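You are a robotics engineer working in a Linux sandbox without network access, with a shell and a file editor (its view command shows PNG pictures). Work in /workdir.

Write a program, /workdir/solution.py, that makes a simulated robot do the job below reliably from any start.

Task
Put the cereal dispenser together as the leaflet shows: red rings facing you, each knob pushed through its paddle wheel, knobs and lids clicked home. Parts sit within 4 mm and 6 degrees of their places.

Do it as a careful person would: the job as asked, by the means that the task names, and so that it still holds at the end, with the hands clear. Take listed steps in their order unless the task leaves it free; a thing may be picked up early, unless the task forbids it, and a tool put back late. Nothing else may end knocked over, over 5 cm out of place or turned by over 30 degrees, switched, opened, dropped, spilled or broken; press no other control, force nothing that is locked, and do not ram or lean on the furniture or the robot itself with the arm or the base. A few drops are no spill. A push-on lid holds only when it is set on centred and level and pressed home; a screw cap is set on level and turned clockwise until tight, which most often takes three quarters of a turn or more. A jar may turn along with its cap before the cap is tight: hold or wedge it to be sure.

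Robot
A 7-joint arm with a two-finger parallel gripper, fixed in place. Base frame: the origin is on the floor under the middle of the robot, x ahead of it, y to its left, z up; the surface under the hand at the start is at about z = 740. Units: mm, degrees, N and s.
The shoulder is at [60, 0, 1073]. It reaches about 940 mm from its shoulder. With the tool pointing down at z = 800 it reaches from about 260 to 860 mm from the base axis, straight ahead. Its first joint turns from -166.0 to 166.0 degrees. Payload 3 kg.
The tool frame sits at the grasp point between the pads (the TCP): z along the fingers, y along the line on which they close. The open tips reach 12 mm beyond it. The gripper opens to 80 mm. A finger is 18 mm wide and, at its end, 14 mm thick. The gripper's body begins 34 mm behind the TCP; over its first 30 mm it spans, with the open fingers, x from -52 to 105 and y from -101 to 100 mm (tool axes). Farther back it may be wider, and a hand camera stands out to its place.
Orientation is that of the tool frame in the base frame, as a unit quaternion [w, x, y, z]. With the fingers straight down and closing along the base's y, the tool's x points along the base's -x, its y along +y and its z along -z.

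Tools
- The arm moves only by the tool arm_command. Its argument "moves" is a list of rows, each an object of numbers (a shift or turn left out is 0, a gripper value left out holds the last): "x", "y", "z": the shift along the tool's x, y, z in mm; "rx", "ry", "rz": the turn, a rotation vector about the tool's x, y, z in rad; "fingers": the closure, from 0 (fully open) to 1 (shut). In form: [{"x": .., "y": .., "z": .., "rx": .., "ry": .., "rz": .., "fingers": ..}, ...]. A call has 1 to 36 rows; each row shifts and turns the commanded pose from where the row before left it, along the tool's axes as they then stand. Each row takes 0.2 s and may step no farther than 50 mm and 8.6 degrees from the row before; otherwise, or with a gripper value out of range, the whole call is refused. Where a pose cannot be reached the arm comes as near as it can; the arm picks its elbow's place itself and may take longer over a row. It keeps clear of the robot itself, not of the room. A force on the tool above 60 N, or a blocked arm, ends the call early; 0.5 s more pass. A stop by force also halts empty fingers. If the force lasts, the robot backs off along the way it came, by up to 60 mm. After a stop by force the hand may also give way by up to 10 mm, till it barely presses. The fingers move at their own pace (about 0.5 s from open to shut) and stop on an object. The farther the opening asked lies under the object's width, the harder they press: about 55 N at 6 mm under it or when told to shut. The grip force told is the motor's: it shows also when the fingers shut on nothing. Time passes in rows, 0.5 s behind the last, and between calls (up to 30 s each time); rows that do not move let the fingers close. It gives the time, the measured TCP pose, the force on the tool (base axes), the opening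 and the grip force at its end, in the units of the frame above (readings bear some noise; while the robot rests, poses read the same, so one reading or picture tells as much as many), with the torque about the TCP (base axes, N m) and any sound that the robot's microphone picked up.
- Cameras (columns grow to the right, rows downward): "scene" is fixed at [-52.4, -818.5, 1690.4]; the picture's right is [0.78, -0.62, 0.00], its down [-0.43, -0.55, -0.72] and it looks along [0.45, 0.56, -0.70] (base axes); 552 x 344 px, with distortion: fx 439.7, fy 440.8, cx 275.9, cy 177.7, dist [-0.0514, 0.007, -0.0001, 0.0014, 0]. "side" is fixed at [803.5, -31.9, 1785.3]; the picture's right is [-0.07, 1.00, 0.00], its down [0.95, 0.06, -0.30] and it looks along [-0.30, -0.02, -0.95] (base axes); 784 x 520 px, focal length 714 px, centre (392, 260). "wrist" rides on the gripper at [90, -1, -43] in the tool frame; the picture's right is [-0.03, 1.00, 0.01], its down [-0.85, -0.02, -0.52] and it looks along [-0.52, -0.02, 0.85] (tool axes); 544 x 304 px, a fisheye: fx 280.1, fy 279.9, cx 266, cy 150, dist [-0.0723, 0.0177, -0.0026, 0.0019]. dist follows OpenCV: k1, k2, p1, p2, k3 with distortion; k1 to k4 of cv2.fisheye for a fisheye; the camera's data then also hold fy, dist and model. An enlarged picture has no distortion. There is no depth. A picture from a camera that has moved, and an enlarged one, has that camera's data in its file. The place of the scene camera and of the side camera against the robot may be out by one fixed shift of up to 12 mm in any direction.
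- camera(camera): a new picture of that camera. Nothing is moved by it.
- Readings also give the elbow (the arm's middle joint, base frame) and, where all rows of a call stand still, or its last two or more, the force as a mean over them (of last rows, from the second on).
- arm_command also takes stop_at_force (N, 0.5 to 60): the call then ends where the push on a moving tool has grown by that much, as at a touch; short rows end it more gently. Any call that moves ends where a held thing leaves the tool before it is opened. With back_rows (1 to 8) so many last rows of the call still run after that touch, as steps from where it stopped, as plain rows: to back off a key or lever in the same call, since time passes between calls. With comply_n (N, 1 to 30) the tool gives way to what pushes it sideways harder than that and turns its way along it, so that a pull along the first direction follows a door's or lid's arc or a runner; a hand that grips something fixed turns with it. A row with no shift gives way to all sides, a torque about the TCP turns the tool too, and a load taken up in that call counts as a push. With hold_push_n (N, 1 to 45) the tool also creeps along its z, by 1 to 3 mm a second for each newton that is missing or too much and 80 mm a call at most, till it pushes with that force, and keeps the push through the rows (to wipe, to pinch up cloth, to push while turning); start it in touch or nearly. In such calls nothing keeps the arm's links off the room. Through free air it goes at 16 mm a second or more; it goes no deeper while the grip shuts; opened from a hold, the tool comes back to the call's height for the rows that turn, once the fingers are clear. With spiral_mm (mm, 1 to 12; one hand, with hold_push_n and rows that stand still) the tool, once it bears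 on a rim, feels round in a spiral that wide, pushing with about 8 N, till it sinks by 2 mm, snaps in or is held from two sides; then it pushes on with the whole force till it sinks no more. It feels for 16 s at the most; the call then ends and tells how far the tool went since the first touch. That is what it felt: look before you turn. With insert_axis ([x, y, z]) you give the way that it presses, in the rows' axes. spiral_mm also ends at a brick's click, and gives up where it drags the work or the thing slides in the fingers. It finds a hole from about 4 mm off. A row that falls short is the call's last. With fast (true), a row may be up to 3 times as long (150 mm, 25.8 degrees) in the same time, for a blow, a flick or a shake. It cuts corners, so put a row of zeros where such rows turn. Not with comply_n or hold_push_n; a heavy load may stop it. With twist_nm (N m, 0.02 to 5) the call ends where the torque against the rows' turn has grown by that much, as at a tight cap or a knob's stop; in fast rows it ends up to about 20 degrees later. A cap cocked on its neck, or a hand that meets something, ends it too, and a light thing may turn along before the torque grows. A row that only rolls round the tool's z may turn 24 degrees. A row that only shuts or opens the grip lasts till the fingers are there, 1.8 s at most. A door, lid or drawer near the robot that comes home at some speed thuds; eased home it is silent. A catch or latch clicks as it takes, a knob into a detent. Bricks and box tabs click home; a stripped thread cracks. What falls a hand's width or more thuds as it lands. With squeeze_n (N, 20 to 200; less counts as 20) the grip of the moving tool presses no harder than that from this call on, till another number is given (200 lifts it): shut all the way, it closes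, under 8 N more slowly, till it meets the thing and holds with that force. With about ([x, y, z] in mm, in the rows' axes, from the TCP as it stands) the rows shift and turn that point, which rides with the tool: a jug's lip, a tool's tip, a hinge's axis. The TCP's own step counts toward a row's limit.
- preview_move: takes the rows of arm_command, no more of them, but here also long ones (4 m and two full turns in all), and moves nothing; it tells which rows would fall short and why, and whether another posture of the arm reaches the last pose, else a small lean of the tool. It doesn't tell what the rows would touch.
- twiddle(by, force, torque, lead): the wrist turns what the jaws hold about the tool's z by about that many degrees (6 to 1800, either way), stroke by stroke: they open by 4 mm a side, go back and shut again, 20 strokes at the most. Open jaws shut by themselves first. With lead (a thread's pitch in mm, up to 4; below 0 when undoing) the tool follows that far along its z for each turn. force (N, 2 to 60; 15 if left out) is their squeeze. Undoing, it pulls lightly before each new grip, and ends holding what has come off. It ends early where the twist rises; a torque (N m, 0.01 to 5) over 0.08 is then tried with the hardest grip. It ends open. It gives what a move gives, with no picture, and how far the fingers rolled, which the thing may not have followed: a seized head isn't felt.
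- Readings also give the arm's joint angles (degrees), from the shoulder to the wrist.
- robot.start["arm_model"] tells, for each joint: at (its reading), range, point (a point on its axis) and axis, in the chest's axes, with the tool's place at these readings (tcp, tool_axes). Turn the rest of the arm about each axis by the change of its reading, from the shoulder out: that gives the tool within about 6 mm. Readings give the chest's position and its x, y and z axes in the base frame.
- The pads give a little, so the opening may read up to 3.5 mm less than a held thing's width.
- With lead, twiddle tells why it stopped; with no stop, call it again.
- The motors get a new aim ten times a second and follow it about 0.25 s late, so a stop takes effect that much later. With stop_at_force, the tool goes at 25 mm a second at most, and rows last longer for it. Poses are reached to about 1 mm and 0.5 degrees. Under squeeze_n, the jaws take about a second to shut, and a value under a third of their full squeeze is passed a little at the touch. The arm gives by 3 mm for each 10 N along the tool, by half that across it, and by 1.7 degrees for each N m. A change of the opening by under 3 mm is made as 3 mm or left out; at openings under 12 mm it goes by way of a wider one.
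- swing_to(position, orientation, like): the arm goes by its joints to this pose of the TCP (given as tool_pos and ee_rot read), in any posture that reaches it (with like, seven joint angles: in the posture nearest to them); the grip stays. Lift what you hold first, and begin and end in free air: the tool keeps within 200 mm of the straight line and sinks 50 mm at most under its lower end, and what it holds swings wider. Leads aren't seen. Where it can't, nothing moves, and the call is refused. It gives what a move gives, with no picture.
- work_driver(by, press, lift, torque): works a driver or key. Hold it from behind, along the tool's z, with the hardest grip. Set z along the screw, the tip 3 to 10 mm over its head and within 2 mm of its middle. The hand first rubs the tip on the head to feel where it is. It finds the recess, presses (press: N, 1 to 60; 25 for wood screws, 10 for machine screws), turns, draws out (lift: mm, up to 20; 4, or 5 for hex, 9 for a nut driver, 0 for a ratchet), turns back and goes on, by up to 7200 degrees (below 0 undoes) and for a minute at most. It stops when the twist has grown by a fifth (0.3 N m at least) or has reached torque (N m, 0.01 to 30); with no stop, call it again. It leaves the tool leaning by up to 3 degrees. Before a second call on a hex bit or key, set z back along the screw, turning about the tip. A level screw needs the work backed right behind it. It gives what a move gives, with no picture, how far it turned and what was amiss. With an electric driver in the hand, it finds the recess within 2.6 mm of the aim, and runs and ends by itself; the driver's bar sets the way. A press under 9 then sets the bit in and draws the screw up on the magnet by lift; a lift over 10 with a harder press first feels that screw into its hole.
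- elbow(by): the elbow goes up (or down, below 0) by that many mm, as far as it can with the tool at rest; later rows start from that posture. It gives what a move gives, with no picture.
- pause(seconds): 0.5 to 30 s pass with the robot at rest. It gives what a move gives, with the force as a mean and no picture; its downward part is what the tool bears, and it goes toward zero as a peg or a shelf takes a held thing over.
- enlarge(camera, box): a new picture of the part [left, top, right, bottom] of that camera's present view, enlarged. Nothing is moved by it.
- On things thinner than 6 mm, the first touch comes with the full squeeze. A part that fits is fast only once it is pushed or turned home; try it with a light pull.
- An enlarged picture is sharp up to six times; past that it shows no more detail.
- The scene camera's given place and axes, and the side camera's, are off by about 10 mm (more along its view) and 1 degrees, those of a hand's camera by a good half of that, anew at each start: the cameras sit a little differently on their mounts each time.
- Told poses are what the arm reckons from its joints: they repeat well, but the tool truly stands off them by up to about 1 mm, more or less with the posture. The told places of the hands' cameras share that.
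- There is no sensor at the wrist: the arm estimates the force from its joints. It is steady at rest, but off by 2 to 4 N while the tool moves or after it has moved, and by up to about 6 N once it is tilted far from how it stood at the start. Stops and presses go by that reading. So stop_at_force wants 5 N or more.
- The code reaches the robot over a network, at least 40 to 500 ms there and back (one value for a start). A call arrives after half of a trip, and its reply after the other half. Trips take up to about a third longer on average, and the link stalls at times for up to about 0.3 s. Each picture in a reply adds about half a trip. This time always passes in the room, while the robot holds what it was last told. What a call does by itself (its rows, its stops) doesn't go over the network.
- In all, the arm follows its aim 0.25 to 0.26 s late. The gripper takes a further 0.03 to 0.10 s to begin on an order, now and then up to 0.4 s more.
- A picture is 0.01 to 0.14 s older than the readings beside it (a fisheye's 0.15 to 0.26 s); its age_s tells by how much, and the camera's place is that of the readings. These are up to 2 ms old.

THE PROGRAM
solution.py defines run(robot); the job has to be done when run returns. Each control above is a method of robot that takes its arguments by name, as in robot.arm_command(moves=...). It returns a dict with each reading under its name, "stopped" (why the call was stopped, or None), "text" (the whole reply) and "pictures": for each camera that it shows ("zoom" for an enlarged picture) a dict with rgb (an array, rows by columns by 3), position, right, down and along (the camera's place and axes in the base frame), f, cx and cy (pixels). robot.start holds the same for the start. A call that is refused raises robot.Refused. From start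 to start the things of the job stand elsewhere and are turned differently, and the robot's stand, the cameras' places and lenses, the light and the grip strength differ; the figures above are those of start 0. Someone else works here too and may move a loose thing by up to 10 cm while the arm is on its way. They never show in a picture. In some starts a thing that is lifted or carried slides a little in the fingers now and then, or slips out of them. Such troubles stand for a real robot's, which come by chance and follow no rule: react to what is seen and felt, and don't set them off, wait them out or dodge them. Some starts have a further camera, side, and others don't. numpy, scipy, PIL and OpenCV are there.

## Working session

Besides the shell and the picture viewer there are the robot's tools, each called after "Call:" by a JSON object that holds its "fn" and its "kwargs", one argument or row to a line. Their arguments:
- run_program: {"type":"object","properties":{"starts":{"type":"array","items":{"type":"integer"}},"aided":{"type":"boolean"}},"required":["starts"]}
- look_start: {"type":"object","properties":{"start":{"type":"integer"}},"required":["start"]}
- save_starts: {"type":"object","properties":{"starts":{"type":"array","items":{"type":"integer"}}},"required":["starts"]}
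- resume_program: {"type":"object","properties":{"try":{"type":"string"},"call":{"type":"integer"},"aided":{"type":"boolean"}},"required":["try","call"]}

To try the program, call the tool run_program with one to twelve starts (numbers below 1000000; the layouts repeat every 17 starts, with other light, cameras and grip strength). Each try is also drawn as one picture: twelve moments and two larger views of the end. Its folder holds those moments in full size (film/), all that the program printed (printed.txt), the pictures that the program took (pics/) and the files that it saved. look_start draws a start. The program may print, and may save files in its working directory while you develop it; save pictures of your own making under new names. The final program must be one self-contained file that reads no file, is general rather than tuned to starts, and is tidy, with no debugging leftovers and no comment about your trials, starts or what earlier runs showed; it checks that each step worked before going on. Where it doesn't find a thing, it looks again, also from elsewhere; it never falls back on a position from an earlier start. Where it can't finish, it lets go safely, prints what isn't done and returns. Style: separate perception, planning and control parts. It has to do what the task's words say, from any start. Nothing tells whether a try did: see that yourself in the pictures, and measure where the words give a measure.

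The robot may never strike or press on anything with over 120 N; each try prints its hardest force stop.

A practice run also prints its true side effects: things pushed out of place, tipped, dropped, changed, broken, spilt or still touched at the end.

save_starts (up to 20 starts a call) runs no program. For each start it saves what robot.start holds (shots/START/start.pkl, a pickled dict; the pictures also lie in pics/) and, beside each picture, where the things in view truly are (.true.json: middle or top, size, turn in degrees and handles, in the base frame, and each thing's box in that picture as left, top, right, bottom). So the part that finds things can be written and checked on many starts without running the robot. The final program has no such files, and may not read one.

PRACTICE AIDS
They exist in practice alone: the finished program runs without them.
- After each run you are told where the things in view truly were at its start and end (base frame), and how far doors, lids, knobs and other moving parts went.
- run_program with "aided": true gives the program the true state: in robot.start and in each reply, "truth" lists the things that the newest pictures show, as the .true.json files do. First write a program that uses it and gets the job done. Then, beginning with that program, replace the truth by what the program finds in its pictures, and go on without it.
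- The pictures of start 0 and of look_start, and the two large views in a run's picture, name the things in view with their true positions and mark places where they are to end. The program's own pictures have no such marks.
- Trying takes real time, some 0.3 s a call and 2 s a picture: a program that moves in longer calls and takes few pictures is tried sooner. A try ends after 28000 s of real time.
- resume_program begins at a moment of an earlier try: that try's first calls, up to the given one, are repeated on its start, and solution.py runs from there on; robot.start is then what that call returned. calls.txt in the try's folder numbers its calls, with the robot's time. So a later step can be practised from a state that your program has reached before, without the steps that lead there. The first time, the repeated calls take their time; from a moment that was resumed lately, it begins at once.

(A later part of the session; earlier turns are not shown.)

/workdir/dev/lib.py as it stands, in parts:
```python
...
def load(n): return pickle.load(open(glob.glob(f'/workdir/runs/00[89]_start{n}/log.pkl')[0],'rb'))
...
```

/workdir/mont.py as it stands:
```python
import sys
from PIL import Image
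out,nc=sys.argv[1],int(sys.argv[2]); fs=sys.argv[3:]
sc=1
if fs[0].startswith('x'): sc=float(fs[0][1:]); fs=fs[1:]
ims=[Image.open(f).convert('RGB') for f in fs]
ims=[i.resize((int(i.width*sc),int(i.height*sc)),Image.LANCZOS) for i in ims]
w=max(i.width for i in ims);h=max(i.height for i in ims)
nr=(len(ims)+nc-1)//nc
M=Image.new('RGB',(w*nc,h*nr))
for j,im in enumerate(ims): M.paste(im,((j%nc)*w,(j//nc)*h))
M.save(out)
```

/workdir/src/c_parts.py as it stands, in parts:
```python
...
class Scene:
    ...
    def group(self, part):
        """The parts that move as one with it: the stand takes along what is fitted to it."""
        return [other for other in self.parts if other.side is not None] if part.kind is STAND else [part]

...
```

Call:
{"fn": "run_program", "kwargs": {
  "starts": [154,155,156,157,158,159,160,161,162,163]
}}

```text
start 154: the program ran to its end; ended at 898 s after 485 calls; force stops 0; side effects: none; picture: runs/056_start154/film.png
truly, at the start (base frame, mm): dispenser stand middle [699.0, 111.0, 799.0], turned -76.0 degrees; crumb tray middle [506.0, 79.0, 753.0], turned -94.0 degrees; chute middle [515.0, 244.0, 773.0], turned -113.0 degrees; paddle wheel middle [550.0, 393.0, 773.0], turned 86.0 degrees; clear hopper middle [896.0, 204.0, 808.0], turned -143.0 degrees; chute middle [464.0, 411.0, 773.0], turned -105.0 degrees; paddle wheel middle [545.0, 318.0, 773.0], turned 86.0 degrees; clear hopper middle [682.0, 434.0, 808.0], turned 82.0 degrees; wing knob middle [448.0, -68.0, 752.0], turned -92.0 degrees; square lid middle [689.0, -116.0, 761.0], turned 150.0 degrees; wing knob middle [512.0, -130.0, 752.0], turned -99.0 degrees; square lid middle [577.0, -239.0, 761.0], turned -171.0 degrees
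truly, at the end (base frame, mm): dispenser stand middle [703.0, 112.0, 799.0], turned -76.0 degrees; crumb tray middle [694.0, 109.0, 768.0], turned -76.0 degrees; chute middle [719.0, 62.0, 862.0], turned -76.0 degrees; paddle wheel middle [694.0, 164.0, 877.0], turned 104.0 degrees; clear hopper middle [694.0, 164.0, 947.0], turned -166.0 degrees; chute middle [693.0, 164.0, 862.0], turned -76.0 degrees; paddle wheel middle [720.0, 62.0, 877.0], turned -76.0 degrees; clear hopper middle [719.0, 63.0, 947.0], turned 104.0 degrees; wing knob middle [677.0, 160.0, 878.0], turned -76.0 degrees; square lid middle [694.0, 164.0, 1018.0], turned -166.0 degrees; wing knob middle [702.0, 58.0, 878.0], turned -76.0 degrees; square lid middle [719.0, 63.0, 1018.0], turned -76.0 degrees
The dispenser is put together.

start 155: the program ran to its end; ended at 3430 s after 1720 calls; force stops 0; side effects: none; picture: runs/056_start155/film.png
truly, at the start (base frame, mm): dispenser stand middle [522.0, 242.0, 798.0], turned -83.0 degrees; crumb tray middle [356.0, 185.0, 746.0], turned -75.0 degrees; chute middle [314.0, 401.0, 768.0], turned -46.0 degrees; paddle wheel middle [410.0, 512.0, 768.0], turned 103.0 degrees; clear hopper middle [528.0, 498.0, 808.0], turned -2.0 degrees; chute middle [272.0, 537.0, 768.0], turned -119.0 degrees; paddle wheel middle [430.0, 429.0, 768.0], turned 103.0 degrees; clear hopper middle [555.0, 626.0, 808.0], turned 8.0 degrees; wing knob middle [412.0, 38.0, 744.0], turned -35.0 degrees; square lid middle [569.0, 31.0, 754.0], turned -91.0 degrees; wing knob middle [409.0, -62.0, 744.0], turned -85.0 degrees; square lid middle [524.0, -146.0, 754.0], turned -113.0 degrees; leaflet middle [815.0, 174.0, 876.0], turned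 -75.0 degrees; wheel rest middle [420.0, 471.0, 743.0], turned -77.0 degrees
truly, at the end (base frame, mm): dispenser stand middle [524.0, 242.0, 798.0], turned -82.0 degrees; crumb tray middle [513.0, 240.0, 763.0], turned -82.0 degrees; chute middle [536.0, 183.0, 870.0], turned -82.0 degrees; paddle wheel middle [537.0, 183.0, 888.0], turned 98.0 degrees; clear hopper middle [660.0, 192.0, 813.0], turned -77.0 degrees; chute middle [519.0, 302.0, 870.0], turned -82.0 degrees; paddle wheel middle [520.0, 302.0, 888.0], turned 98.0 degrees; clear hopper middle [518.0, 302.0, 967.0], turned -82.0 degrees; wing knob middle [517.0, 180.0, 888.0], turned -82.0 degrees; square lid middle [570.0, 31.0, 754.0], turned -91.0 degrees; wing knob middle [500.0, 299.0, 888.0], turned -82.0 degrees; square lid middle [518.0, 302.0, 1049.0], turned -82.0 degrees
Setback: the crumb tray is not where it was.
Setback: the crumb tray is not where it was.
Setback: the hopper is not where it was.
Setback: the fingers missed the hopper.
Setback: not found: hopper.
Setback: the hopper is not where it was.
Setback: the hopper is not where it was.
Setback: not found: hopper.
Not done: hopper (right), lid (right).

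start 156: the program ran to its end; ended at 746 s after 506 calls; force stops 0; side effects: none; picture: runs/056_start156/film.png
truly, at the start (base frame, mm): dispenser stand middle [745.0, -11.0, 800.0], turned 76.0 degrees; crumb tray middle [574.0, 90.0, 751.0], turned -83.0 degrees; chute middle [508.0, 280.0, 773.0], turned -85.0 degrees; paddle wheel middle [680.0, 363.0, 773.0], turned 103.0 degrees; clear hopper middle [884.0, 381.0, 810.0], turned 92.0 degrees; chute middle [587.0, 455.0, 773.0], turned -113.0 degrees; paddle wheel middle [698.0, 284.0, 773.0], turned 103.0 degrees; clear hopper middle [754.0, 470.0, 810.0], turned 110.0 degrees; wing knob middle [540.0, -87.0, 750.0], turned -105.0 degrees; square lid middle [718.0, -282.0, 759.0], turned 37.0 degrees; wing knob middle [554.0, -172.0, 750.0], turned -109.0 degrees; square lid middle [448.0, -233.0, 759.0], turned 172.0 degrees; wheel rest middle [689.0, 324.0, 749.0], turned -77.0 degrees
truly, at the end (base frame, mm): dispenser stand middle [749.0, -12.0, 800.0], turned -104.0 degrees; crumb tray middle [739.0, -11.0, 768.0], turned -104.0 degrees; chute middle [738.0, -67.0, 869.0], turned -104.0 degrees; paddle wheel middle [767.0, 42.0, 885.0], turned 76.0 degrees; clear hopper middle [766.0, 43.0, 960.0], turned -15.0 degrees; chute middle [766.0, 43.0, 869.0], turned -104.0 degrees; paddle wheel middle [739.0, -67.0, 885.0], turned 76.0 degrees; clear hopper middle [738.0, -68.0, 960.0], turned -15.0 degrees; wing knob middle [748.0, 47.0, 886.0], turned -104.0 degrees; square lid middle [766.0, 43.0, 1037.0], turned 75.0 degrees; wing knob middle [721.0, -63.0, 886.0], turned -104.0 degrees; square lid middle [738.0, -68.0, 1037.0], turned -105.0 degrees
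The dispenser is put together.

start 157: the program ran to its end; ended at 964 s after 539 calls; force stops 0; side effects: none; picture: runs/056_start157/film.png
truly, at the start (base frame, mm): dispenser stand middle [694.0, 72.0, 804.0], turned -75.0 degrees; crumb tray middle [513.0, 31.0, 757.0], turned -62.0 degrees; chute middle [426.0, 266.0, 778.0], turned -79.0 degrees; paddle wheel middle [567.0, 344.0, 778.0], turned 82.0 degrees; clear hopper middle [834.0, 345.0, 814.0], turned 40.0 degrees; chute middle [560.0, 453.0, 778.0], turned -36.0 degrees; paddle wheel middle [561.0, 267.0, 778.0], turned 82.0 degrees; clear hopper middle [697.0, 453.0, 814.0], turned -154.0 degrees; wing knob middle [489.0, -129.0, 756.0], turned -72.0 degrees; square lid middle [759.0, -235.0, 765.0], turned -62.0 degrees; wing knob middle [545.0, -262.0, 756.0], turned -95.0 degrees; square lid middle [602.0, -171.0, 765.0], turned -105.0 degrees; wheel rest middle [567.0, 306.0, 755.0], turned -98.0 degrees
truly, at the end (base frame, mm): dispenser stand middle [694.0, 72.0, 804.0], turned -75.0 degrees; crumb tray middle [683.0, 70.0, 773.0], turned -75.0 degrees; chute middle [710.0, 20.0, 871.0], turned -76.0 degrees; paddle wheel middle [711.0, 21.0, 887.0], turned -76.0 degrees; clear hopper middle [683.0, 126.0, 959.0], turned 14.0 degrees; chute middle [683.0, 126.0, 871.0], turned -75.0 degrees; paddle wheel middle [684.0, 126.0, 887.0], turned -75.0 degrees; clear hopper middle [709.0, 21.0, 959.0], turned -166.0 degrees; wing knob middle [692.0, 16.0, 887.0], turned -76.0 degrees; square lid middle [709.0, 21.0, 1034.0], turned 14.0 degrees; wing knob middle [665.0, 122.0, 887.0], turned -75.0 degrees; square lid middle [683.0, 126.0, 1034.0], turned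 -76.0 degrees
Setback: the wing knob is not where it was.
The dispenser is put together.

start 158: the program ran to its end; ended at 766 s after 483 calls; force stops 0; side effects: none; picture: runs/056_start158/film.png
truly, at the start (base frame, mm): dispenser stand middle [624.0, 183.0, 798.0], turned -90.0 degrees; crumb tray middle [369.0, 113.0, 747.0], turned -76.0 degrees; chute middle [304.0, 290.0, 769.0], turned -50.0 degrees; paddle wheel middle [408.0, 449.0, 769.0], turned 81.0 degrees; clear hopper middle [525.0, 412.0, 809.0], turned -94.0 degrees; chute middle [274.0, 451.0, 769.0], turned -58.0 degrees; paddle wheel middle [395.0, 366.0, 769.0], turned 81.0 degrees; clear hopper middle [648.0, 411.0, 809.0], turned 4.0 degrees; wing knob middle [374.0, -68.0, 746.0], turned -106.0 degrees; square lid middle [662.0, -55.0, 756.0], turned -162.0 degrees; wing knob middle [468.0, -211.0, 746.0], turned -79.0 degrees; square lid middle [623.0, -204.0, 756.0], turned -174.0 degrees; wheel rest middle [402.0, 408.0, 745.0], turned -99.0 degrees
truly, at the end (base frame, mm): dispenser stand middle [625.0, 183.0, 798.0], turned -90.0 degrees; crumb tray middle [614.0, 183.0, 764.0], turned -90.0 degrees; chute middle [628.0, 124.0, 869.0], turned -90.0 degrees; paddle wheel middle [630.0, 242.0, 886.0], turned 90.0 degrees; clear hopper middle [629.0, 124.0, 964.0], turned -90.0 degrees; chute middle [628.0, 242.0, 869.0], turned -90.0 degrees; paddle wheel middle [629.0, 124.0, 887.0], turned 90.0 degrees; clear hopper middle [628.0, 242.0, 964.0], turned -90.0 degrees; wing knob middle [609.0, 124.0, 887.0], turned -90.0 degrees; square lid middle [629.0, 124.0, 1045.0], turned -90.0 degrees; wing knob middle [609.0, 242.0, 887.0], turned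 -90.0 degrees; square lid middle [628.0, 242.0, 1045.0], turned -90.0 degrees
The dispenser is put together.

start 159: the program ran to its end; ended at 1106 s after 713 calls; force stops 0; side effects: none; picture: runs/056_start159/film.png
truly, at the start (base frame, mm): dispenser stand middle [701.0, -6.0, 788.0], turned -99.0 degrees; crumb tray middle [521.0, 13.0, 743.0], turned -72.0 degrees; chute middle [498.0, 171.0, 763.0], turned -74.0 degrees; paddle wheel middle [600.0, 409.0, 763.0], turned 102.0 degrees; clear hopper middle [865.0, 278.0, 798.0], turned -139.0 degrees; chute middle [484.0, 317.0, 763.0], turned -91.0 degrees; paddle wheel middle [609.0, 334.0, 763.0], turned 99.0 degrees; clear hopper middle [698.0, 352.0, 798.0], turned 102.0 degrees; wing knob middle [467.0, -126.0, 742.0], turned -79.0 degrees; square lid middle [702.0, -242.0, 750.0], turned 126.0 degrees; wing knob middle [459.0, -241.0, 742.0], turned -67.0 degrees; square lid middle [592.0, -193.0, 750.0], turned 167.0 degrees; wheel rest middle [608.0, 372.0, 741.0], turned -78.0 degrees
truly, at the end (base frame, mm): dispenser stand middle [701.0, -6.0, 788.0], turned -99.0 degrees; crumb tray middle [691.0, -4.0, 758.0], turned -99.0 degrees; chute middle [695.0, -58.0, 852.0], turned -99.0 degrees; paddle wheel middle [712.0, 46.0, 867.0], turned 82.0 degrees; clear hopper middle [711.0, 46.0, 936.0], turned 172.0 degrees; chute middle [711.0, 46.0, 852.0], turned -98.0 degrees; paddle wheel middle [696.0, -58.0, 867.0], turned 81.0 degrees; clear hopper middle [694.0, -57.0, 936.0], turned 81.0 degrees; wing knob middle [695.0, 48.0, 868.0], turned -98.0 degrees; square lid middle [694.0, -57.0, 1008.0], turned 170.0 degrees; wing knob middle [678.0, -55.0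, 868.0], turned -99.0 degrees; square lid middle [711.0, 46.0, 1008.0], turned 172.0 degrees
Setback: the crumb tray is not where it was.
Setback: the wing knob slipped out of the fingers.
Setback: the wing knob slipped out of the fingers.
The dispenser is put together.

start 160: the program ran to its end; ended at 695 s after 493 calls; force stops 0; side effects: none; picture: runs/056_start160/film.png
truly, at the start (base frame, mm): dispenser stand middle [736.0, 99.0, 804.0], turned -107.0 degrees; crumb tray middle [542.0, 179.0, 753.0], turned -98.0 degrees; chute middle [546.0, 341.0, 775.0], turned -88.0 degrees; paddle wheel middle [727.0, 382.0, 775.0], turned 58.0 degrees; clear hopper middle [894.0, 298.0, 815.0], turned 8.0 degrees; chute middle [584.0, 488.0, 775.0], turned -96.0 degrees; paddle wheel middle [681.0, 310.0, 775.0], turned 58.0 degrees; clear hopper middle [798.0, 494.0, 815.0], turned 159.0 degrees; wing knob middle [517.0, -5.0, 752.0], turned -117.0 degrees; square lid middle [757.0, -226.0, 761.0], turned 165.0 degrees; wing knob middle [501.0, -131.0, 752.0], turned -97.0 degrees; square lid middle [634.0, -158.0, 761.0], turned -89.0 degrees; thumb nut middle [552.0, -342.0, 751.0], turned -80.0 degrees; axle keeper middle [556.0, -418.0, 761.0], turned -146.0 degrees; thumb nut middle [599.0, -372.0, 751.0], turned -111.0 degrees
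truly, at the end (base frame, mm): dispenser stand middle [736.0, 99.0, 804.0], turned -107.0 degrees; crumb tray middle [725.0, 103.0, 770.0], turned -107.0 degrees; chute middle [721.0, 41.0, 876.0], turned -108.0 degrees; paddle wheel middle [721.0, 41.0, 894.0], turned 72.0 degrees; clear hopper middle [721.0, 42.0, 972.0], turned -18.0 degrees; chute middle [757.0, 155.0, 876.0], turned -107.0 degrees; paddle wheel middle [758.0, 155.0, 894.0], turned 73.0 degrees; clear hopper middle [756.0, 155.0, 972.0], turned 73.0 degrees; wing knob middle [738.0, 161.0, 894.0], turned -107.0 degrees; square lid middle [721.0, 42.0, 1054.0], turned 162.0 degrees; wing knob middle [703.0, 47.0, 894.0], turned -108.0 degrees; square lid middle [756.0, 155.0, 1054.0], turned -107.0 degrees
The dispenser is put together.

start 161: the program ran to its end; ended at 1220 s after 747 calls; force stops 0; side effects: none; picture: runs/056_start161/film.png
truly, at the start (base frame, mm): dispenser stand middle [564.0, 233.0, 793.0], turned -81.0 degrees; crumb tray middle [381.0, 252.0, 741.0], turned -86.0 degrees; chute middle [273.0, 449.0, 764.0], turned -77.0 degrees; paddle wheel middle [395.0, 522.0, 764.0], turned 97.0 degrees; clear hopper middle [759.0, 535.0, 804.0], turned -175.0 degrees; chute middle [336.0, 637.0, 764.0], turned -81.0 degrees; paddle wheel middle [405.0, 437.0, 764.0], turned 97.0 degrees; clear hopper middle [526.0, 621.0, 804.0], turned -4.0 degrees; wing knob middle [403.0, 80.0, 740.0], turned -41.0 degrees; square lid middle [670.0, 3.0, 750.0], turned 98.0 degrees; wing knob middle [477.0, 11.0, 740.0], turned -63.0 degrees; square lid middle [532.0, -50.0, 750.0], turned -133.0 degrees; wheel rest middle [400.0, 479.0, 739.0], turned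 -83.0 degrees
truly, at the end (base frame, mm): dispenser stand middle [564.0, 233.0, 793.0], turned -81.0 degrees; crumb tray middle [367.0, 217.0, 741.0], turned -85.0 degrees; chute middle [273.0, 449.0, 764.0], turned -77.0 degrees; paddle wheel middle [395.0, 522.0, 764.0], turned 97.0 degrees; clear hopper middle [759.0, 535.0, 804.0], turned -175.0 degrees; chute middle [336.0, 637.0, 764.0], turned -81.0 degrees; paddle wheel middle [405.0, 437.0, 764.0], turned 97.0 degrees; clear hopper middle [526.0, 621.0, 804.0], turned -4.0 degrees; wing knob middle [400.0, 51.0, 740.0], turned -44.0 degrees; square lid middle [670.0, 3.0, 750.0], turned 98.0 degrees; wing knob middle [477.0, 11.0, 740.0], turned -63.0 degrees; square lid middle [532.0, -50.0, 750.0], turned -133.0 degrees
Setback: the crumb tray slipped out of the fingers.
Setback: the crumb tray is not where it was.
Setback: the crumb tray slipped out of the fingers.
Setback: the crumb tray cannot be reached.
Setback: the crumb tray slipped out of the fingers.
Setback: the crumb tray slipped out of the fingers.
Setback: the crumb tray slipped out of the fingers.
Not done: crumb tray, chute (right), chute (left), paddle wheel (right), paddle wheel (left), wing knob (left), wing knob (right), hopper (right), hopper (left), lid (left), lid (right).

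start 162: the program ran to its end; ended at 927 s after 563 calls; force stops 0; side effects: none; picture: runs/056_start162/film.png
truly, at the start (base frame, mm): dispenser stand middle [550.0, 95.0, 803.0], turned -78.0 degrees; crumb tray middle [375.0, 49.0, 758.0], turned -78.0 degrees; chute middle [339.0, 262.0, 777.0], turned -64.0 degrees; paddle wheel middle [433.0, 368.0, 778.0], turned 101.0 degrees; clear hopper middle [623.0, 310.0, 813.0], turned 162.0 degrees; chute middle [322.0, 428.0, 777.0], turned -83.0 degrees; paddle wheel middle [447.0, 295.0, 778.0], turned 101.0 degrees; clear hopper middle [552.0, 431.0, 813.0], turned 84.0 degrees; wing knob middle [414.0, -93.0, 757.0], turned -87.0 degrees; square lid middle [551.0, -104.0, 765.0], turned -21.0 degrees; wing knob middle [373.0, -164.0, 757.0], turned -82.0 degrees; square lid middle [442.0, -251.0, 765.0], turned 54.0 degrees; wheel rest middle [440.0, 331.0, 756.0], turned -79.0 degrees
truly, at the end (base frame, mm): dispenser stand middle [551.0, 95.0, 803.0], turned -78.0 degrees; crumb tray middle [541.0, 94.0, 773.0], turned -78.0 degrees; chute middle [564.0, 44.0, 866.0], turned -79.0 degrees; paddle wheel middle [543.0, 147.0, 882.0], turned 102.0 degrees; clear hopper middle [564.0, 43.0, 951.0], turned 101.0 degrees; chute middle [542.0, 147.0, 866.0], turned -78.0 degrees; paddle wheel middle [565.0, 44.0, 882.0], turned -79.0 degrees; clear hopper middle [542.0, 146.0, 951.0], turned 12.0 degrees; wing knob middle [526.0, 143.0, 882.0], turned -78.0 degrees; square lid middle [564.0, 43.0, 1023.0], turned 11.0 degrees; wing knob middle [548.0, 41.0, 882.0], turned -79.0 degrees; square lid middle [542.0, 146.0, 1023.0], turned 102.0 degrees
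Setback: the fingers missed the crumb tray.
The dispenser is put together.

start 163: the program ran to its end; ended at 1186 s after 713 calls; force stops 0; side effects: none; picture: runs/056_start163/film.png
truly, at the start (base frame, mm): dispenser stand middle [672.0, 229.0, 803.0], turned -121.0 degrees; crumb tray middle [440.0, 263.0, 753.0], turned -64.0 degrees; chute middle [497.0, 478.0, 774.0], turned -92.0 degrees; paddle wheel middle [565.0, 563.0, 774.0], turned 136.0 degrees; clear hopper middle [436.0, 633.0, 813.0], turned -60.0 degrees; chute middle [364.0, 477.0, 774.0], turned -76.0 degrees; paddle wheel middle [624.0, 505.0, 774.0], turned -44.0 degrees; clear hopper middle [737.0, 494.0, 813.0], turned 84.0 degrees; wing knob middle [479.0, 70.0, 752.0], turned -94.0 degrees; square lid middle [746.0, -14.0, 761.0], turned -18.0 degrees; wing knob middle [582.0, -26.0, 752.0], turned -100.0 degrees; square lid middle [509.0, -116.0, 761.0], turned 160.0 degrees
truly, at the end (base frame, mm): dispenser stand middle [672.0, 229.0, 803.0], turned -121.0 degrees; crumb tray middle [663.0, 236.0, 769.0], turned -121.0 degrees; chute middle [704.0, 278.0, 872.0], turned -119.0 degrees; paddle wheel middle [645.0, 179.0, 890.0], turned 58.0 degrees; clear hopper middle [703.0, 278.0, 966.0], turned -30.0 degrees; chute middle [645.0, 178.0, 872.0], turned -122.0 degrees; paddle wheel middle [704.0, 277.0, 890.0], turned -119.0 degrees; clear hopper middle [645.0, 178.0, 966.0], turned 57.0 degrees; wing knob middle [687.0, 287.0, 890.0], turned -119.0 degrees; square lid middle [645.0, 178.0, 1045.0], turned 57.0 degrees; wing knob middle [629.0, 188.0, 890.0], turned -122.0 degrees; square lid middle [703.0, 278.0, 1045.0], turned -120.0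 degrees
Setback: the hopper slipped out of the fingers.
Setback: the hopper is not where it was.
The dispenser is put together.
```

```bash
cd /workdir && cat > dev/show.sh <<'E'
#!/bin/bash
# show.sh RUN NTH_SETBACK BEFORE [AFTER]
f=/workdir/runs/$1/log.txt; n=$(grep -n '^!! SET' $f | sed -n "$2p" | cut -d: -f1)
sed -n "$((n-$3)),$((n+${4:-0}))p" $f | sed 's/stopped in row/row/; s/the force on the tool changed.*/force/; s/the tool went since the first touch//; s/ arm_c//' | cut -c1-140
E
chmod +x dev/show.sh; dev/show.sh 056_start161 1 16; dev/show.sh 056_start161 3 12; dev/show.sh 056_start161 5 8;  dev/show.sh 056_start161 6 8; dev/show.sh 056_start161 7 8
```

```text
   id wing knob True lie 0 lean 0 floor -1
  113 t187 travel/swing swing  [316.1, 127.5, 1015.2] F [0.1, -2.1, 0.8] w 13.6  
  116 t191 travel/swing swing  [375.0, 47.9, 996.0] F [-0.4, -0.1, 2.2] w 13.6  
    o21 wing knob sup 0.62 [-0. -0.  0.  0.  0.  0.] at [383.1  55.8 740.4] 49.0
   id wing knob True lie 0 lean 0 floor -1
== crumb tray 0
  119 t196 fetch/pick  [374.9, 48.0, 996.0] F [-0.4, -0.1, 2.1] w 80.1  
  120 t198 travel/swing swing  [371.5, 153.2, 837.4] F [-0.8, -0.1, 1.1] w 80.1  
    o22 crumb tray sup 0.39 [ 0.6 -0.1 -0.5  0.   0.   0.1] at [380.5 251.7 732.2] -176.0
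  124 t201 fetch/pick  [371.5, 153.1, 837.4] F [-0.8, 0.0, 0.9] w 22.8  
  125 t204 pick/creep stop8 [347.3, 143.5, 792.2] F [-0.1, 0.2, 2.3] w 22.8  
    o23 crumb tray sup 0.40 [-1.2  0.1  0.9  0.   0.  -0.1] at [381.6 251.7 733.2] -176.1
  128 t209 fetch/pick stop8 [348.8, 144.0, 753.0] F [-1.5, -1.2, 1.9] w 22.8  
  129 t210 fetch/pick  [348.7, 144.0, 753.1] F [-3.3, -3.5, 8.9] w 3.1  
  130 t211 pick/back_off  [348.6, 143.4, 798.3] F [-0.8, -0.7, -1.7] w 4.5  
  131 t213 travel/swing swing  [413.6, 100.6, 904.1] F [0.4, -1.0, 0.4] w 0.0  stopped: the held thing left the tool; the commanded pose is 
!! SETBACK swing/check_hold the crumb tray slipped out of the fingers
   id wing knob True lie 0 lean 0 floor -0
== crumb tray 0
  307 t499 fetch/pick  [376.9, 48.0, 996.2] F [-0.6, -0.8, 1.1] w 80.1  
  308 t501 travel/swing swing  [395.2, 130.7, 837.7] F [0.1, -0.8, 4.0] w 80.1  
    o75 crumb tray sup 0.38 [-0.7 -0.6  0.1  0.   0.  -0.1] at [397.9 242.7 732.8] 19.2
  312 t504 fetch/pick  [395.1, 130.7, 837.6] F [0.1, -0.9, 4.1] w 23.4  
  313 t506 pick/creep stop8 [394.5, 129.4, 792.9] F [1.5, -0.5, 1.4] w 23.4  
    o76 crumb tray sup 0.46 [-1.  -0.3  1.   0.   0.  -0.1] at [397.  242.  733.8] 19.2
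  316 t511 fetch/pick stop8 [393.4, 129.0, 753.0] F [-0.3, -1.0, 3.4] w 23.4  
  317 t512 fetch/pick  [393.6, 129.0, 753.2] F [0.4, -1.4, 4.3] w 3.1  
  318 t513 pick/back_off  [393.1, 128.5, 798.1] F [-0.5, -1.0, -0.9] w 4.5  
  319 t515 travel/swing swing  [413.9, 100.5, 903.9] F [-0.3, -2.3, 2.3] w 0.0  stopped: the held thing left the tool; the commanded pose is
!! SETBACK swing/check_hold the crumb tray slipped out of the fingers
    o127 crumb tray sup 0.31 [-0.4  1.1  0.3  0.   0.   0.7] at [366.9 175.1 735.2] 8.0
  538 t884 fetch/pick  [314.2, 273.1, 839.7] F [1.0, -1.0, 2.1] w 23.4  
  539 t886 pick/creep stop8 [311.7, 274.2, 794.7] F [0.1, -0.6, 1.9] w 23.4  
    o128 crumb tray sup 0.36 [-0.1 -0.5  1.   0.   0.   0.7] at [366.9 174.6 736.3] 8.8
  542 t891 fetch/pick stop8 [310.6, 272.6, 755.4] F [0.8, 0.0, 1.6] w 23.4  
  543 t892 fetch/pick  [310.4, 272.4, 755.6] F [-0.7, -1.0, 3.4] w 3.1  
  544 t893 pick/back_off  [310.2, 272.9, 800.7] F [0.6, -1.9, -0.6] w 4.2  
  545 t895 travel/swing swing  [375.5, 307.6, 897.0] F [0.6, -0.4, 3.7] w 0.0  stopped: the held thing left the tool; the commanded pose is 
!! SETBACK swing/check_hold the crumb tray slipped out of the fingers
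    o154 crumb tray sup 0.43 [-0.8 -0.5  0.1  0.   0.  -0.1] at [383.8 207.9 733. ] 15.1
  637 t1042 fetch/pick  [373.2, 96.0, 838.0] F [-0.3, -1.0, 2.6] w 23.4  
  638 t1044 pick/creep stop8 [372.7, 96.3, 792.6] F [0.2, -1.2, 2.0] w 23.4  
    o155 crumb tray sup 0.47 [-0.5 -0.1  0.5  0.   0.  -0.1] at [383.3 207.8 733.5] 15.1
  641 t1049 fetch/pick stop8 [371.9, 95.3, 753.9] F [1.5, -1.1, 2.6] w 23.4  
  642 t1050 fetch/pick  [371.9, 95.3, 754.0] F [1.2, -1.6, 2.6] w 3.1  
  643 t1051 pick/back_off  [372.1, 94.7, 798.5] F [1.1, -2.2, -1.0] w 4.5  
  644 t1053 travel/swing swing  [413.6, 100.2, 903.7] F [0.2, -1.2, 1.0] w 0.0  stopped: the held thing left the tool; the commanded pose is
!! SETBACK swing/check_hold the crumb tray slipped out of the fingers
    o181 crumb tray sup 0.57 [-0.8  2.5 -0.3  0.   0.   0.1] at [376.6 186.9 732.4] 9.2
  736 t1203 fetch/pick  [321.1, 281.9, 837.7] F [0.8, -2.2, 1.6] w 23.4  
  737 t1205 pick/creep stop8 [319.1, 284.1, 792.1] F [0.6, -2.4, 1.9] w 23.4  
    o182 crumb tray sup 0.54 [-0.1 -2.1  0.2  0.   0.  -0. ] at [376.8 184.9 732.6] 9.2
  740 t1210 fetch/pick stop8 [319.7, 283.1, 753.9] F [0.4, -3.2, 2.2] w 23.4  
  741 t1211 fetch/pick  [319.7, 283.0, 752.8] F [0.1, -1.9, 3.1] w 3.1  
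  742 t1213 pick/back_off  [319.7, 282.9, 798.6] F [0.3, -1.4, -0.2] w 4.5  
  743 t1214 travel/swing swing  [379.1, 309.2, 904.2] F [-0.5, -1.1, 0.4] w 0.0  
!! SETBACK swing/check_hold the crumb tray slipped out of the fingers
```

```bash
cd /workdir; cat > /tmp/t2.py <<'E'
import glob,re,numpy as np,pickle
P=lambda l:np.array(eval(re.search(r'(\[[^\]]*\]) F',l).group(1)))
F=lambda l:np.array(eval(re.search(r'F (\[[^\]]*\])',l).group(1)))
W=lambda l:float(re.search(r' w ([\d.]+)',l).group(1))
for f in sorted(glob.glob('/workdir/runs/05[256]*/log.txt')):
    L=open(f).read().split('\n'); r=pickle.load(open(f.replace('log.txt','fits.pkl'),'rb'))['pics'][0]; k=0; o=[]
    for i,l in enumerate(L):
        if l.startswith('=='): k='tray' in l
        if k and 'pick/back_off' in l and W(L[i-1])<6: o.append(f"h{P(L[i-1])[2]-r['table']:.1f} dF{F(L[i-1])[2]-F(L[i-2])[2]:.0f} w{W(L[i-1])}>{W(l)}")
    print(f.split('/')[-2][9:],round(r['scale'],2),*o[:2],end=' | ')
E
python /tmp/t2.py; dev/show.sh 056_start162 1 5; python mont.py /tmp/m.png 3 x0.6 runs/056_start161/o023.jpg runs/056_start158/o024.jpg runs/056_start158/o026.jpg
```

```text
121 1.07 h21.0 dF1 w3.1>3.1 | 124 1.05 h21.1 dF0 w2.8>2.8 h19.5 dF-0 w2.8>2.8 | 136 1.01 h18.9 dF0 w2.3>2.3 | 137 0.94 h18.4 dF-0 w2.1>2.1 | 138 1.07 h18.5 dF-1 w2.9>2.9 | 139 1.01 h18.9 dF2 w2.2>0.0 h18.5 dF-0 w2.2>2.2 | 140 0.98 h17.6 dF0 w2.6>2.6 | 141 1.05 h21.1 dF0 w2.9>2.9 h20.5 dF-0 w2.9>2.9 | 142 0.94 h18.3 dF0 w2.5>2.5 | 143 1.06 h20.6 dF-0 w2.5>2.5 | 144 1.07 h19.6 dF-0 w2.7>2.7 | 145 0.94 h17.6 dF2 w2.4>2.4 h19.1 dF0 w2.4>2.4 | 146 1.03 h18.7 dF0 w2.9>2.9 | 147 1.01 h19.5 dF0 w2.2>2.2 | 148 0.97 h18.8 dF6 w2.3>2.3 | 149 1.01 h19.5 dF-0 w2.8>2.8 | 150 0.96 h16.9 dF-0 w2.2>2.2 | 151 0.93 h17.0 dF0 w2.0>2.0 | 152 1.08 h21.1 dF4 w2.8>2.8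 | 153 1.01 h19.4 dF0 w2.4>2.4 | 154 0.94 h18.5 dF1 w2.2>2.2 | 155 1.07 h21.1 dF0 w2.9>2.9 | 156 1.01 h18.7 dF0 w2.6>2.6 | 157 0.98 h17.4 dF0 w2.4>2.4 | 158 1.05 h20.8 dF2 w2.9>2.9 | 159 0.94 h18.2 dF-0 w2.4>2.4 | 160 1.07 h20.4 dF0 w2.9>2.9 | 161 1.07 h20.4 dF7 w3.1>4.5 h20.5 dF1 w3.1>4.5 | 162 0.94 h17.9 dF-0 w2.2>2.2 | 163 1.04 h20.5 dF0 w2.7>2.7 |     o22 crumb tray sup 0.48 [-0.  -0.2 -0.3  0.   0.  -0.1] at [374.5  49.8 750.1] 11.7
  126 t212 fetch/pick  [360.2, -47.2, 852.8] F [0.7, 0.8, 0.0] w 22.8  
  127 t215 pick/creep stop8 [360.3, -47.7, 806.6] F [0.2, -0.2, 0.3] w 22.8  
    o23 crumb tray sup 0.42 [-0.5 -0.   0.6  0.   0.  -0.1] at [374.   49.7 750.7] 11.6
  130 t220 fetch/pick stop8 [355.9, -48.7, 777.9] F [-0.2, 1.8, 0.4] w 22.8  row 13: force
!! SETBACK fetch/pick the fingers missed the crumb tray
```

View /tmp/m.png

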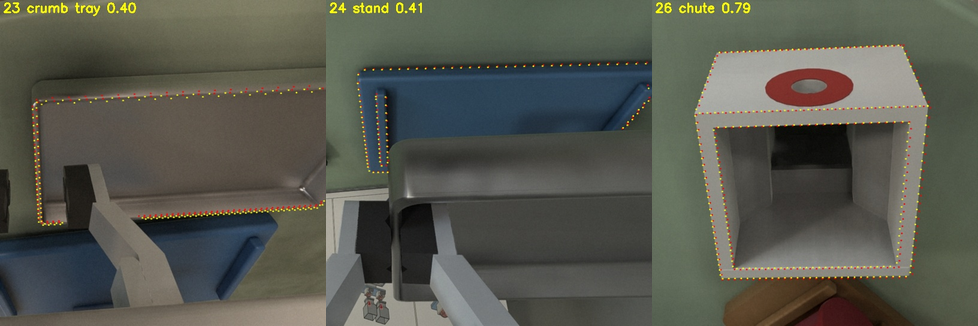

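```bash
cd /workdir && dev/show.sh 056_start155 1 6; dev/show.sh 056_start155 2 5; dev/show.sh 056_start159 1 5; grep -n '^==\|^!! S' runs/056_start155/log.txt | tail -14 | cut -c1-90; dev/show.sh 056_start155 3 22 | grep -v travel/
```

```text
  150 t285 fetch/pick  [367.2, 16.2, 1009.9] F [1.7, -0.4, 0.0] w 80.1  
  151 t287 travel/swing swing  [289.0, 277.7, 842.0] F [2.3, -1.1, 0.5] w 80.1  
    o22 crumb tray sup 0.35 [-1.4  1.9  0.1  0.   0.   0.4] at [354.  187.8 737. ] 15.6
  155 t292 fetch/pick  [289.0, 277.6, 842.1] F [2.3, -0.8, 0.4] w 23.1  
  156 t294 pick/creep stop8 [286.3, 279.2, 796.6] F [1.1, -1.0, 0.8] w 23.1  
    o23 crumb tray sup 0.21 [-0.7 -1.   0.2  0.   0.  -0.3] at [353.6 186.6 737.2] 15.4
!! SETBACK pick/sight the crumb tray is not where it was
   id wing knob True lie 0 lean 0 floor 1
== crumb tray 0
  242 t459 fetch/pick  [366.9, 16.3, 1010.0] F [0.8, 0.0, -0.3] w 80.1  
  243 t461 travel/swing swing  [289.4, 277.5, 841.9] F [0.9, -0.8, -0.4] w 80.1  
    o47 crumb tray sup 0.20 [-1.4 -0.7  0.   0.   0.   0.5] at [354.7 185.3 737. ] 15.7
!! SETBACK pick/sight the crumb tray is not where it was
  122 t197 travel/swing swing  [515.5, -84.4, 836.7] F [0.7, -0.6, 2.8] w 79.5  
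    o22 crumb tray sup 0.49 [ 0.2  0.5 -0.1  0.   0.  -0.1] at [520.   15.2 734.1] 18.0
  126 t200 fetch/pick  [515.3, -84.6, 836.8] F [0.7, -0.4, 3.1] w 23.1  
  127 t202 pick/creep stop8 [514.8, -83.5, 791.9] F [1.1, 1.5, 4.4] w 23.1  
    o23 crumb tray sup 0.16 [-1.3  4.5 -0.4  0.   0.   0.3] at [517.4  19.1 733.7] 18.4
!! SETBACK pick/sight the crumb tray is not where it was
398:== wing knob -1
456:== hopper -1
484:== hopper 1
515:== lid 1
544:== lid -1
558:!! SETBACK bring/sight the hopper is not where it was
699:== hopper -1
709:!! SETBACK fetch/pick the fingers missed the hopper
858:!! SETBACK take_stock/find_parts not found: hopper
933:== hopper -1
938:!! SETBACK pick/sight the hopper is not where it was
1026:== hopper -1
1031:!! SETBACK pick/sight the hopper is not where it was
1168:!! SETBACK take_stock/find_parts not found: hopper
  685 t1288 lower/set_in  [518.4, 302.5, 1077.2] F [2.1, -0.3, -1.0] w 23.6  
  686 t1290 lower/set_in stop12 comp3 [518.3, 302.4, 1062.5] F [1.3, 0.2, 1.9] w 23.6  
  687 t1292 fit_lid/press_home stop18 [518.3, 302.0, 1061.1] F [1.0, -0.6, 0.4] w 23.6  heard: snap | row 6: force
  688 t1293 fit_lid/press_home  [518.7, 302.2, 1061.4] F [1.6, -0.2, -1.1] w 23.6  
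  689 t1294 fit_lid/release  [518.6, 302.2, 1061.6] F [1.5, -0.4, 0.9] w 34.7  
  690 t1296 install/back_off  [518.6, 302.0, 1101.3] F [0.7, -0.1, 0.1] w 34.7  
  692 t1299 install  [518.5, 301.9, 1146.3] F [1.0, 0.0, -0.6] w 80.1  
== lid -1
  693 t1301 fetch/pick  [518.5, 301.9, 1146.3] F [0.8, -0.2, -0.6] w 80.1  
  695 t1313 hover/travel stop12 [556.6, 32.0, 850.0] F [1.1, -1.2, 1.3] w 80.1  
    o150 lid sup 0.82 [-0.8  0.2 -0.1  0.   0.  -0. ] at [568.3  32.  736.3] -1.2
  699 t1317 fetch/pick  [556.8, 31.8, 850.4] F [0.8, -1.3, 1.0] w 35.0  
  700 t1320 pick/creep stop8 [555.8, 31.9, 804.8] F [-0.1, -0.6, 0.4] w 35.0  
    o151 lid sup 0.78 [-0.  -0.  -0.   0.   0.  -0.1] at [568.2  32.  736.3] -1.3
  703 t1326 fetch/pick stop8 [568.4, 32.1, 766.2] F [1.3, -0.7, 0.9] w 35.0  
  704 t1327 fetch/pick  [568.4, 32.2, 766.0] F [1.1, -0.8, 0.9] w 23.5  
  705 t1329 pick/back_off  [567.9, 32.1, 811.1] F [1.7, -0.6, 0.0] w 23.5  
  706 t1332 bring/travel  [567.0, 31.8, 1051.8] F [1.3, -0.3, -1.3] w 23.5  
    o152 hopper sup 0.20 [-4.3 -3.5 -0.7  0.   0.   1.1] at [531.5 179.2 893.7] 8.8
!! SETBACK bring/sight the hopper is not where it was
```

```bash
cd /workdir && grep -n 'thud' runs/056_start155/log.txt | cut -c1-150; sed -n '546,549p' runs/056_start155/log.txt | cut -c1-150; sed -n '478,483p' runs/056_start155/log.txt | cut -c1-120; python mont.py /tmp/m.png 3 x0.6 runs/056_start155/o023.jpg runs/056_start155/o047.jpg runs/056_start159/o023.jpg runs/056_start155/o152.jpg runs/056_start155/o154.jpg
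```

```text
  694 t1304 travel/swing swing  [556.7, 31.9, 1060.1] F [1.4, -1.0, -0.2] w 80.1  
  695 t1313 hover/travel arm_c stop12 [556.6, 32.0, 850.0] F [1.1, -1.2, 1.3] w 80.1  
    o150 lid sup 0.82 [-0.8  0.2 -0.1  0.   0.  -0. ] at [568.3  32.  736.3] -1.2
  699 t1317 fetch/pick arm_c  [556.8, 31.8, 850.4] F [0.8, -1.3, 1.0] w 35.0  
  621 t1157 fit_hopper/release arm_c  [530.0, 226.7, 1017.5] F [2.0, -1.3, 0.1] w 17.2  
  622 t1159 install/back_off arm_c  [530.0, 227.4, 1057.6] F [1.1, -0.9, -0.4] w 17.2  
  623 t1160 hover/travel arm_c  [529.7, 227.1, 1086.7] F [-0.1, -0.4, 0.1] w 17.2  
  624 t1162 travel/swing swing  [530.3, 228.5, 1103.6] F [0.6, -0.6, -0.1] w 17.2  
  625 t1163 install arm_c  [530.3, 228.1, 1103.7] F [0.6, -0.6, 0.0] w 79.9  
    o134 hopper sup 0.62 [ 0.4 -0.7 -2.  -0.1 -0.  -0.3] at [535.8 182.6 892.4] 7.4
```

View /tmp/m.png

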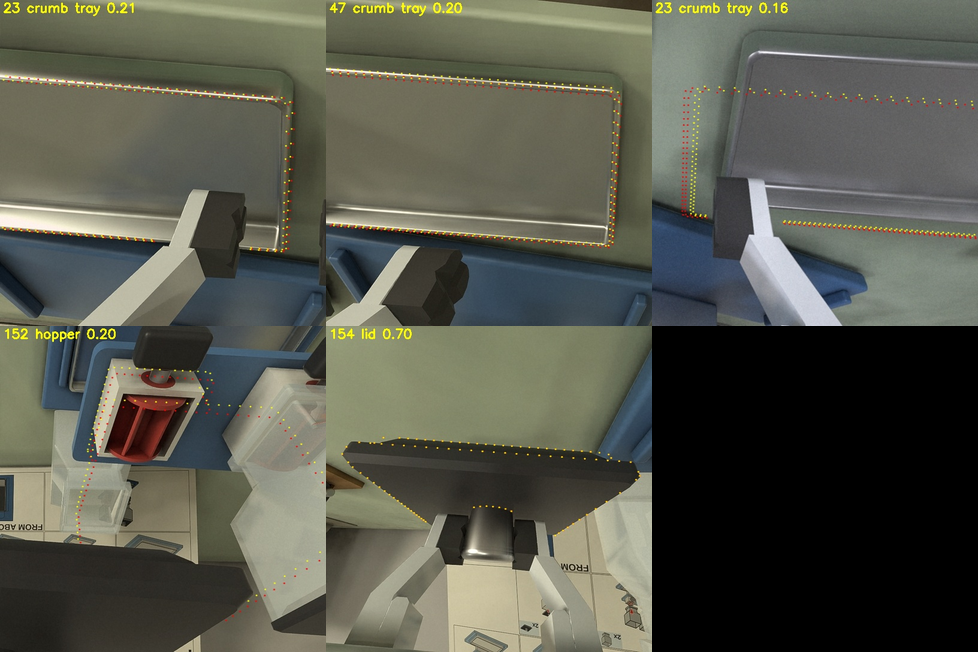

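```bash
cd /workdir && sed -n '484,534p' runs/056_start155/log.txt | sed 's/stopped in row/row/; s/the force on the tool changed.*/force/; s/ arm_c//' | cut -c1-120;  python mont.py /tmp/m.png 4 x0.5 runs/056_start155/o{137,142,145,149}.jpg
```

```text
== hopper 1
  628 t1169 fetch/pick  [530.3, 228.1, 1103.7] F [0.8, -0.5, 0.4] w 79.9  
  629 t1172 travel/swing swing  [535.0, 517.9, 945.9] F [0.9, -1.2, -0.5] w 79.9  
  630 t1177 hover/travel stop12 [510.8, 619.5, 946.5] F [2.2, -0.8, -0.7] w 79.9  
    o135 hopper sup 0.62 [ 0.  -0.5 -0.4  0.   0.   0. ] at [554.6 625.7 735.7] 8.1
  634 t1181 fetch/pick  [510.8, 619.5, 946.3] F [2.1, -0.8, -0.6] w 16.7  
  635 t1184 pick/creep stop8 [511.0, 619.5, 901.8] F [2.0, -1.0, 1.4] w 16.7  
    o136 hopper sup 0.67 [-0.1 -0.1 -0.1  0.   0.  -0. ] at [554.5 625.6 735.6] 8.1
  638 t1190 fetch/pick stop8 [510.9, 619.7, 860.9] F [0.8, -0.6, 0.6] w 16.7  
  639 t1191 fetch/pick  [510.8, 619.7, 861.1] F [0.4, -0.3, 0.8] w 3.2  
  640 t1193 pick/back_off  [510.3, 619.5, 905.3] F [1.7, 0.4, -3.0] w 3.2  
  641 t1197 bring/travel  [478.7, 580.8, 1175.8] F [0.7, -0.6, -1.9] w 3.2  
  642 t1198 bring/travel  [496.1, 508.2, 1176.0] F [0.6, -0.1, -2.3] w 3.2  
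  643 t1201 travel/swing swing  [407.5, 242.0, 1176.2] F [1.8, -0.2, -1.4] w 3.2  
  644 t1206 bring/travel stop12 [407.9, 241.4, 1074.3] F [1.2, -1.9, -1.5] w 3.2  
    o137 chute sup 0.79 [ 0.9 -0.5  0.6  0.   0.   0.7] at [518.9 302.3 838.2] 8.1
    o138 hopper* sup 0.73 [ 0.1 -0.1  0.1 -0.5 -0.1  0. ] at [413.9 198.9 947.7] -82.3
    o139 hopper* sup 0.74 [-0.1  0.1  0.6 -0.3 -0.1  0.1] at [414.  198.7 947.3] -82.4
  648 t1216 lower/creep stop8 [512.1, 346.9, 1053.8] F [0.3, -1.5, -1.7] w 3.2  
  649 t1218 hold_at/creep stop8 [511.9, 346.4, 1035.7] F [0.4, -0.5, -2.2] w 3.2  
    o140 hopper* sup 0.58 [-0.1 -0.3  0.2 -0.3  0.1 -0.1] at [518.2 302.2 910.3] -81.9
    o141 hopper* sup 0.48 [ 6.8 -0.3  3.1 -0.3  0.3  0.2] at [510.8 301.  907.4] -82.1
  652 t1222 hold_at/creep stop8 [511.8, 346.5, 1036.1] F [0.2, -0.3, -1.7] w 3.2  
  653 t1223 lower/set_in  [512.6, 346.4, 1034.7] F [0.7, -0.8, -1.7] w 3.2  
  654 t1225 lower/set_in stop12 comp3 [512.6, 346.6, 1019.6] F [0.7, -0.4, 2.4] w 3.2  
  655 t1227 fit_hopper/release  [512.3, 346.6, 1019.7] F [0.9, -0.2, 0.2] w 17.2  
  656 t1229 install/back_off  [512.1, 347.1, 1057.9] F [1.2, 0.1, -1.6] w 17.2  
  657 t1230 hover/travel  [512.4, 347.2, 1087.7] F [1.8, -0.4, -1.6] w 17.2  
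  658 t1231 travel/swing swing  [513.2, 347.3, 1104.9] F [2.3, -0.8, 0.1] w 17.2  
  659 t1233 install  [512.7, 347.2, 1104.6] F [1.5, -1.0, -0.1] w 79.7  
    o142 hopper sup 0.54 [ 0.1 -0.7 -2.  -0.3 -0.1 -0.2] at [519.1 301.7 892.5] 7.9
== lid 1
  662 t1239 fetch/pick  [512.7, 347.2, 1104.6] F [1.2, -0.9, -0.3] w 79.7  
  663 t1242 travel/swing swing  [523.7, -145.2, 1060.4] F [1.3, 0.3, 0.4] w 79.7  
  664 t1252 hover/travel stop12 [524.1, -145.0, 850.2] F [1.3, -0.3, -0.4] w 79.7  
    o143 lid sup 0.78 [ 0.3  0.6 -0.1  0.   0.  -0. ] at [ 523.5 -144.7  736.3] 67.1
  668 t1256 fetch/pick  [524.0, -144.9, 850.3] F [1.1, 0.0, -0.4] w 34.9  
  669 t1258 pick/creep stop8 [523.6, -144.9, 805.5] F [0.7, -0.8, 0.1] w 34.9  
    o144 lid sup 0.80 [ 0.  -0.2  0.2  0.   0.  -0. ] at [ 523.7 -144.7  736.5] 67.1
  672 t1264 fetch/pick stop8 [523.3, -145.0, 766.4] F [1.1, -0.2, -0.6] w 34.9  
  673 t1266 fetch/pick  [523.3, -145.0, 766.4] F [1.2, -0.4, -0.2] w 23.6  
  674 t1267 pick/back_off  [523.2, -144.8, 811.2] F [1.2, -0.5, -2.1] w 23.6  
  675 t1271 bring/travel  [522.5, -144.5, 1081.5] F [1.4, -0.4, -1.1] w 23.6  
  676 t1274 travel/swing swing  [518.4, 372.9, 1115.4] F [0.6, -0.5, -1.6] w 23.6  
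    o145 hopper sup 0.68 [-0.3 -0.5  0.4  0.   0.  -0.1] at [518.6 301.8 894.9] 8.1
    o146 lid* sup 0.85 [ 0.2 -0.1  0.1  0.  -0.2  0.2] at [ 519.   371.7 1085.8] 98.0
    o147 lid* sup 0.84 [ 0.2 -0.1  0.2 -0.  -0.2  0.1] at [ 519.   371.7 1085.8] 98.0
  680 t1281 lower/creep stop8 [517.8, 302.5, 1096.6] F [0.3, -0.6, -0.6] w 23.6  
  681 t1283 hold_at/creep stop8 [518.2, 302.8, 1078.9] F [1.9, -0.9, -0.9] w 23.6  
    o148 lid* sup 0.84 [-0.  -0.   0.1  0.   0.1  0.1] at [ 518.3  302.6 1048.7] 97.9
    o149 lid* sup 0.84 [-0.   0.1  0.1  0.1  0.1  0.1] at [ 518.3  302.6 1048.6] 97.9
```

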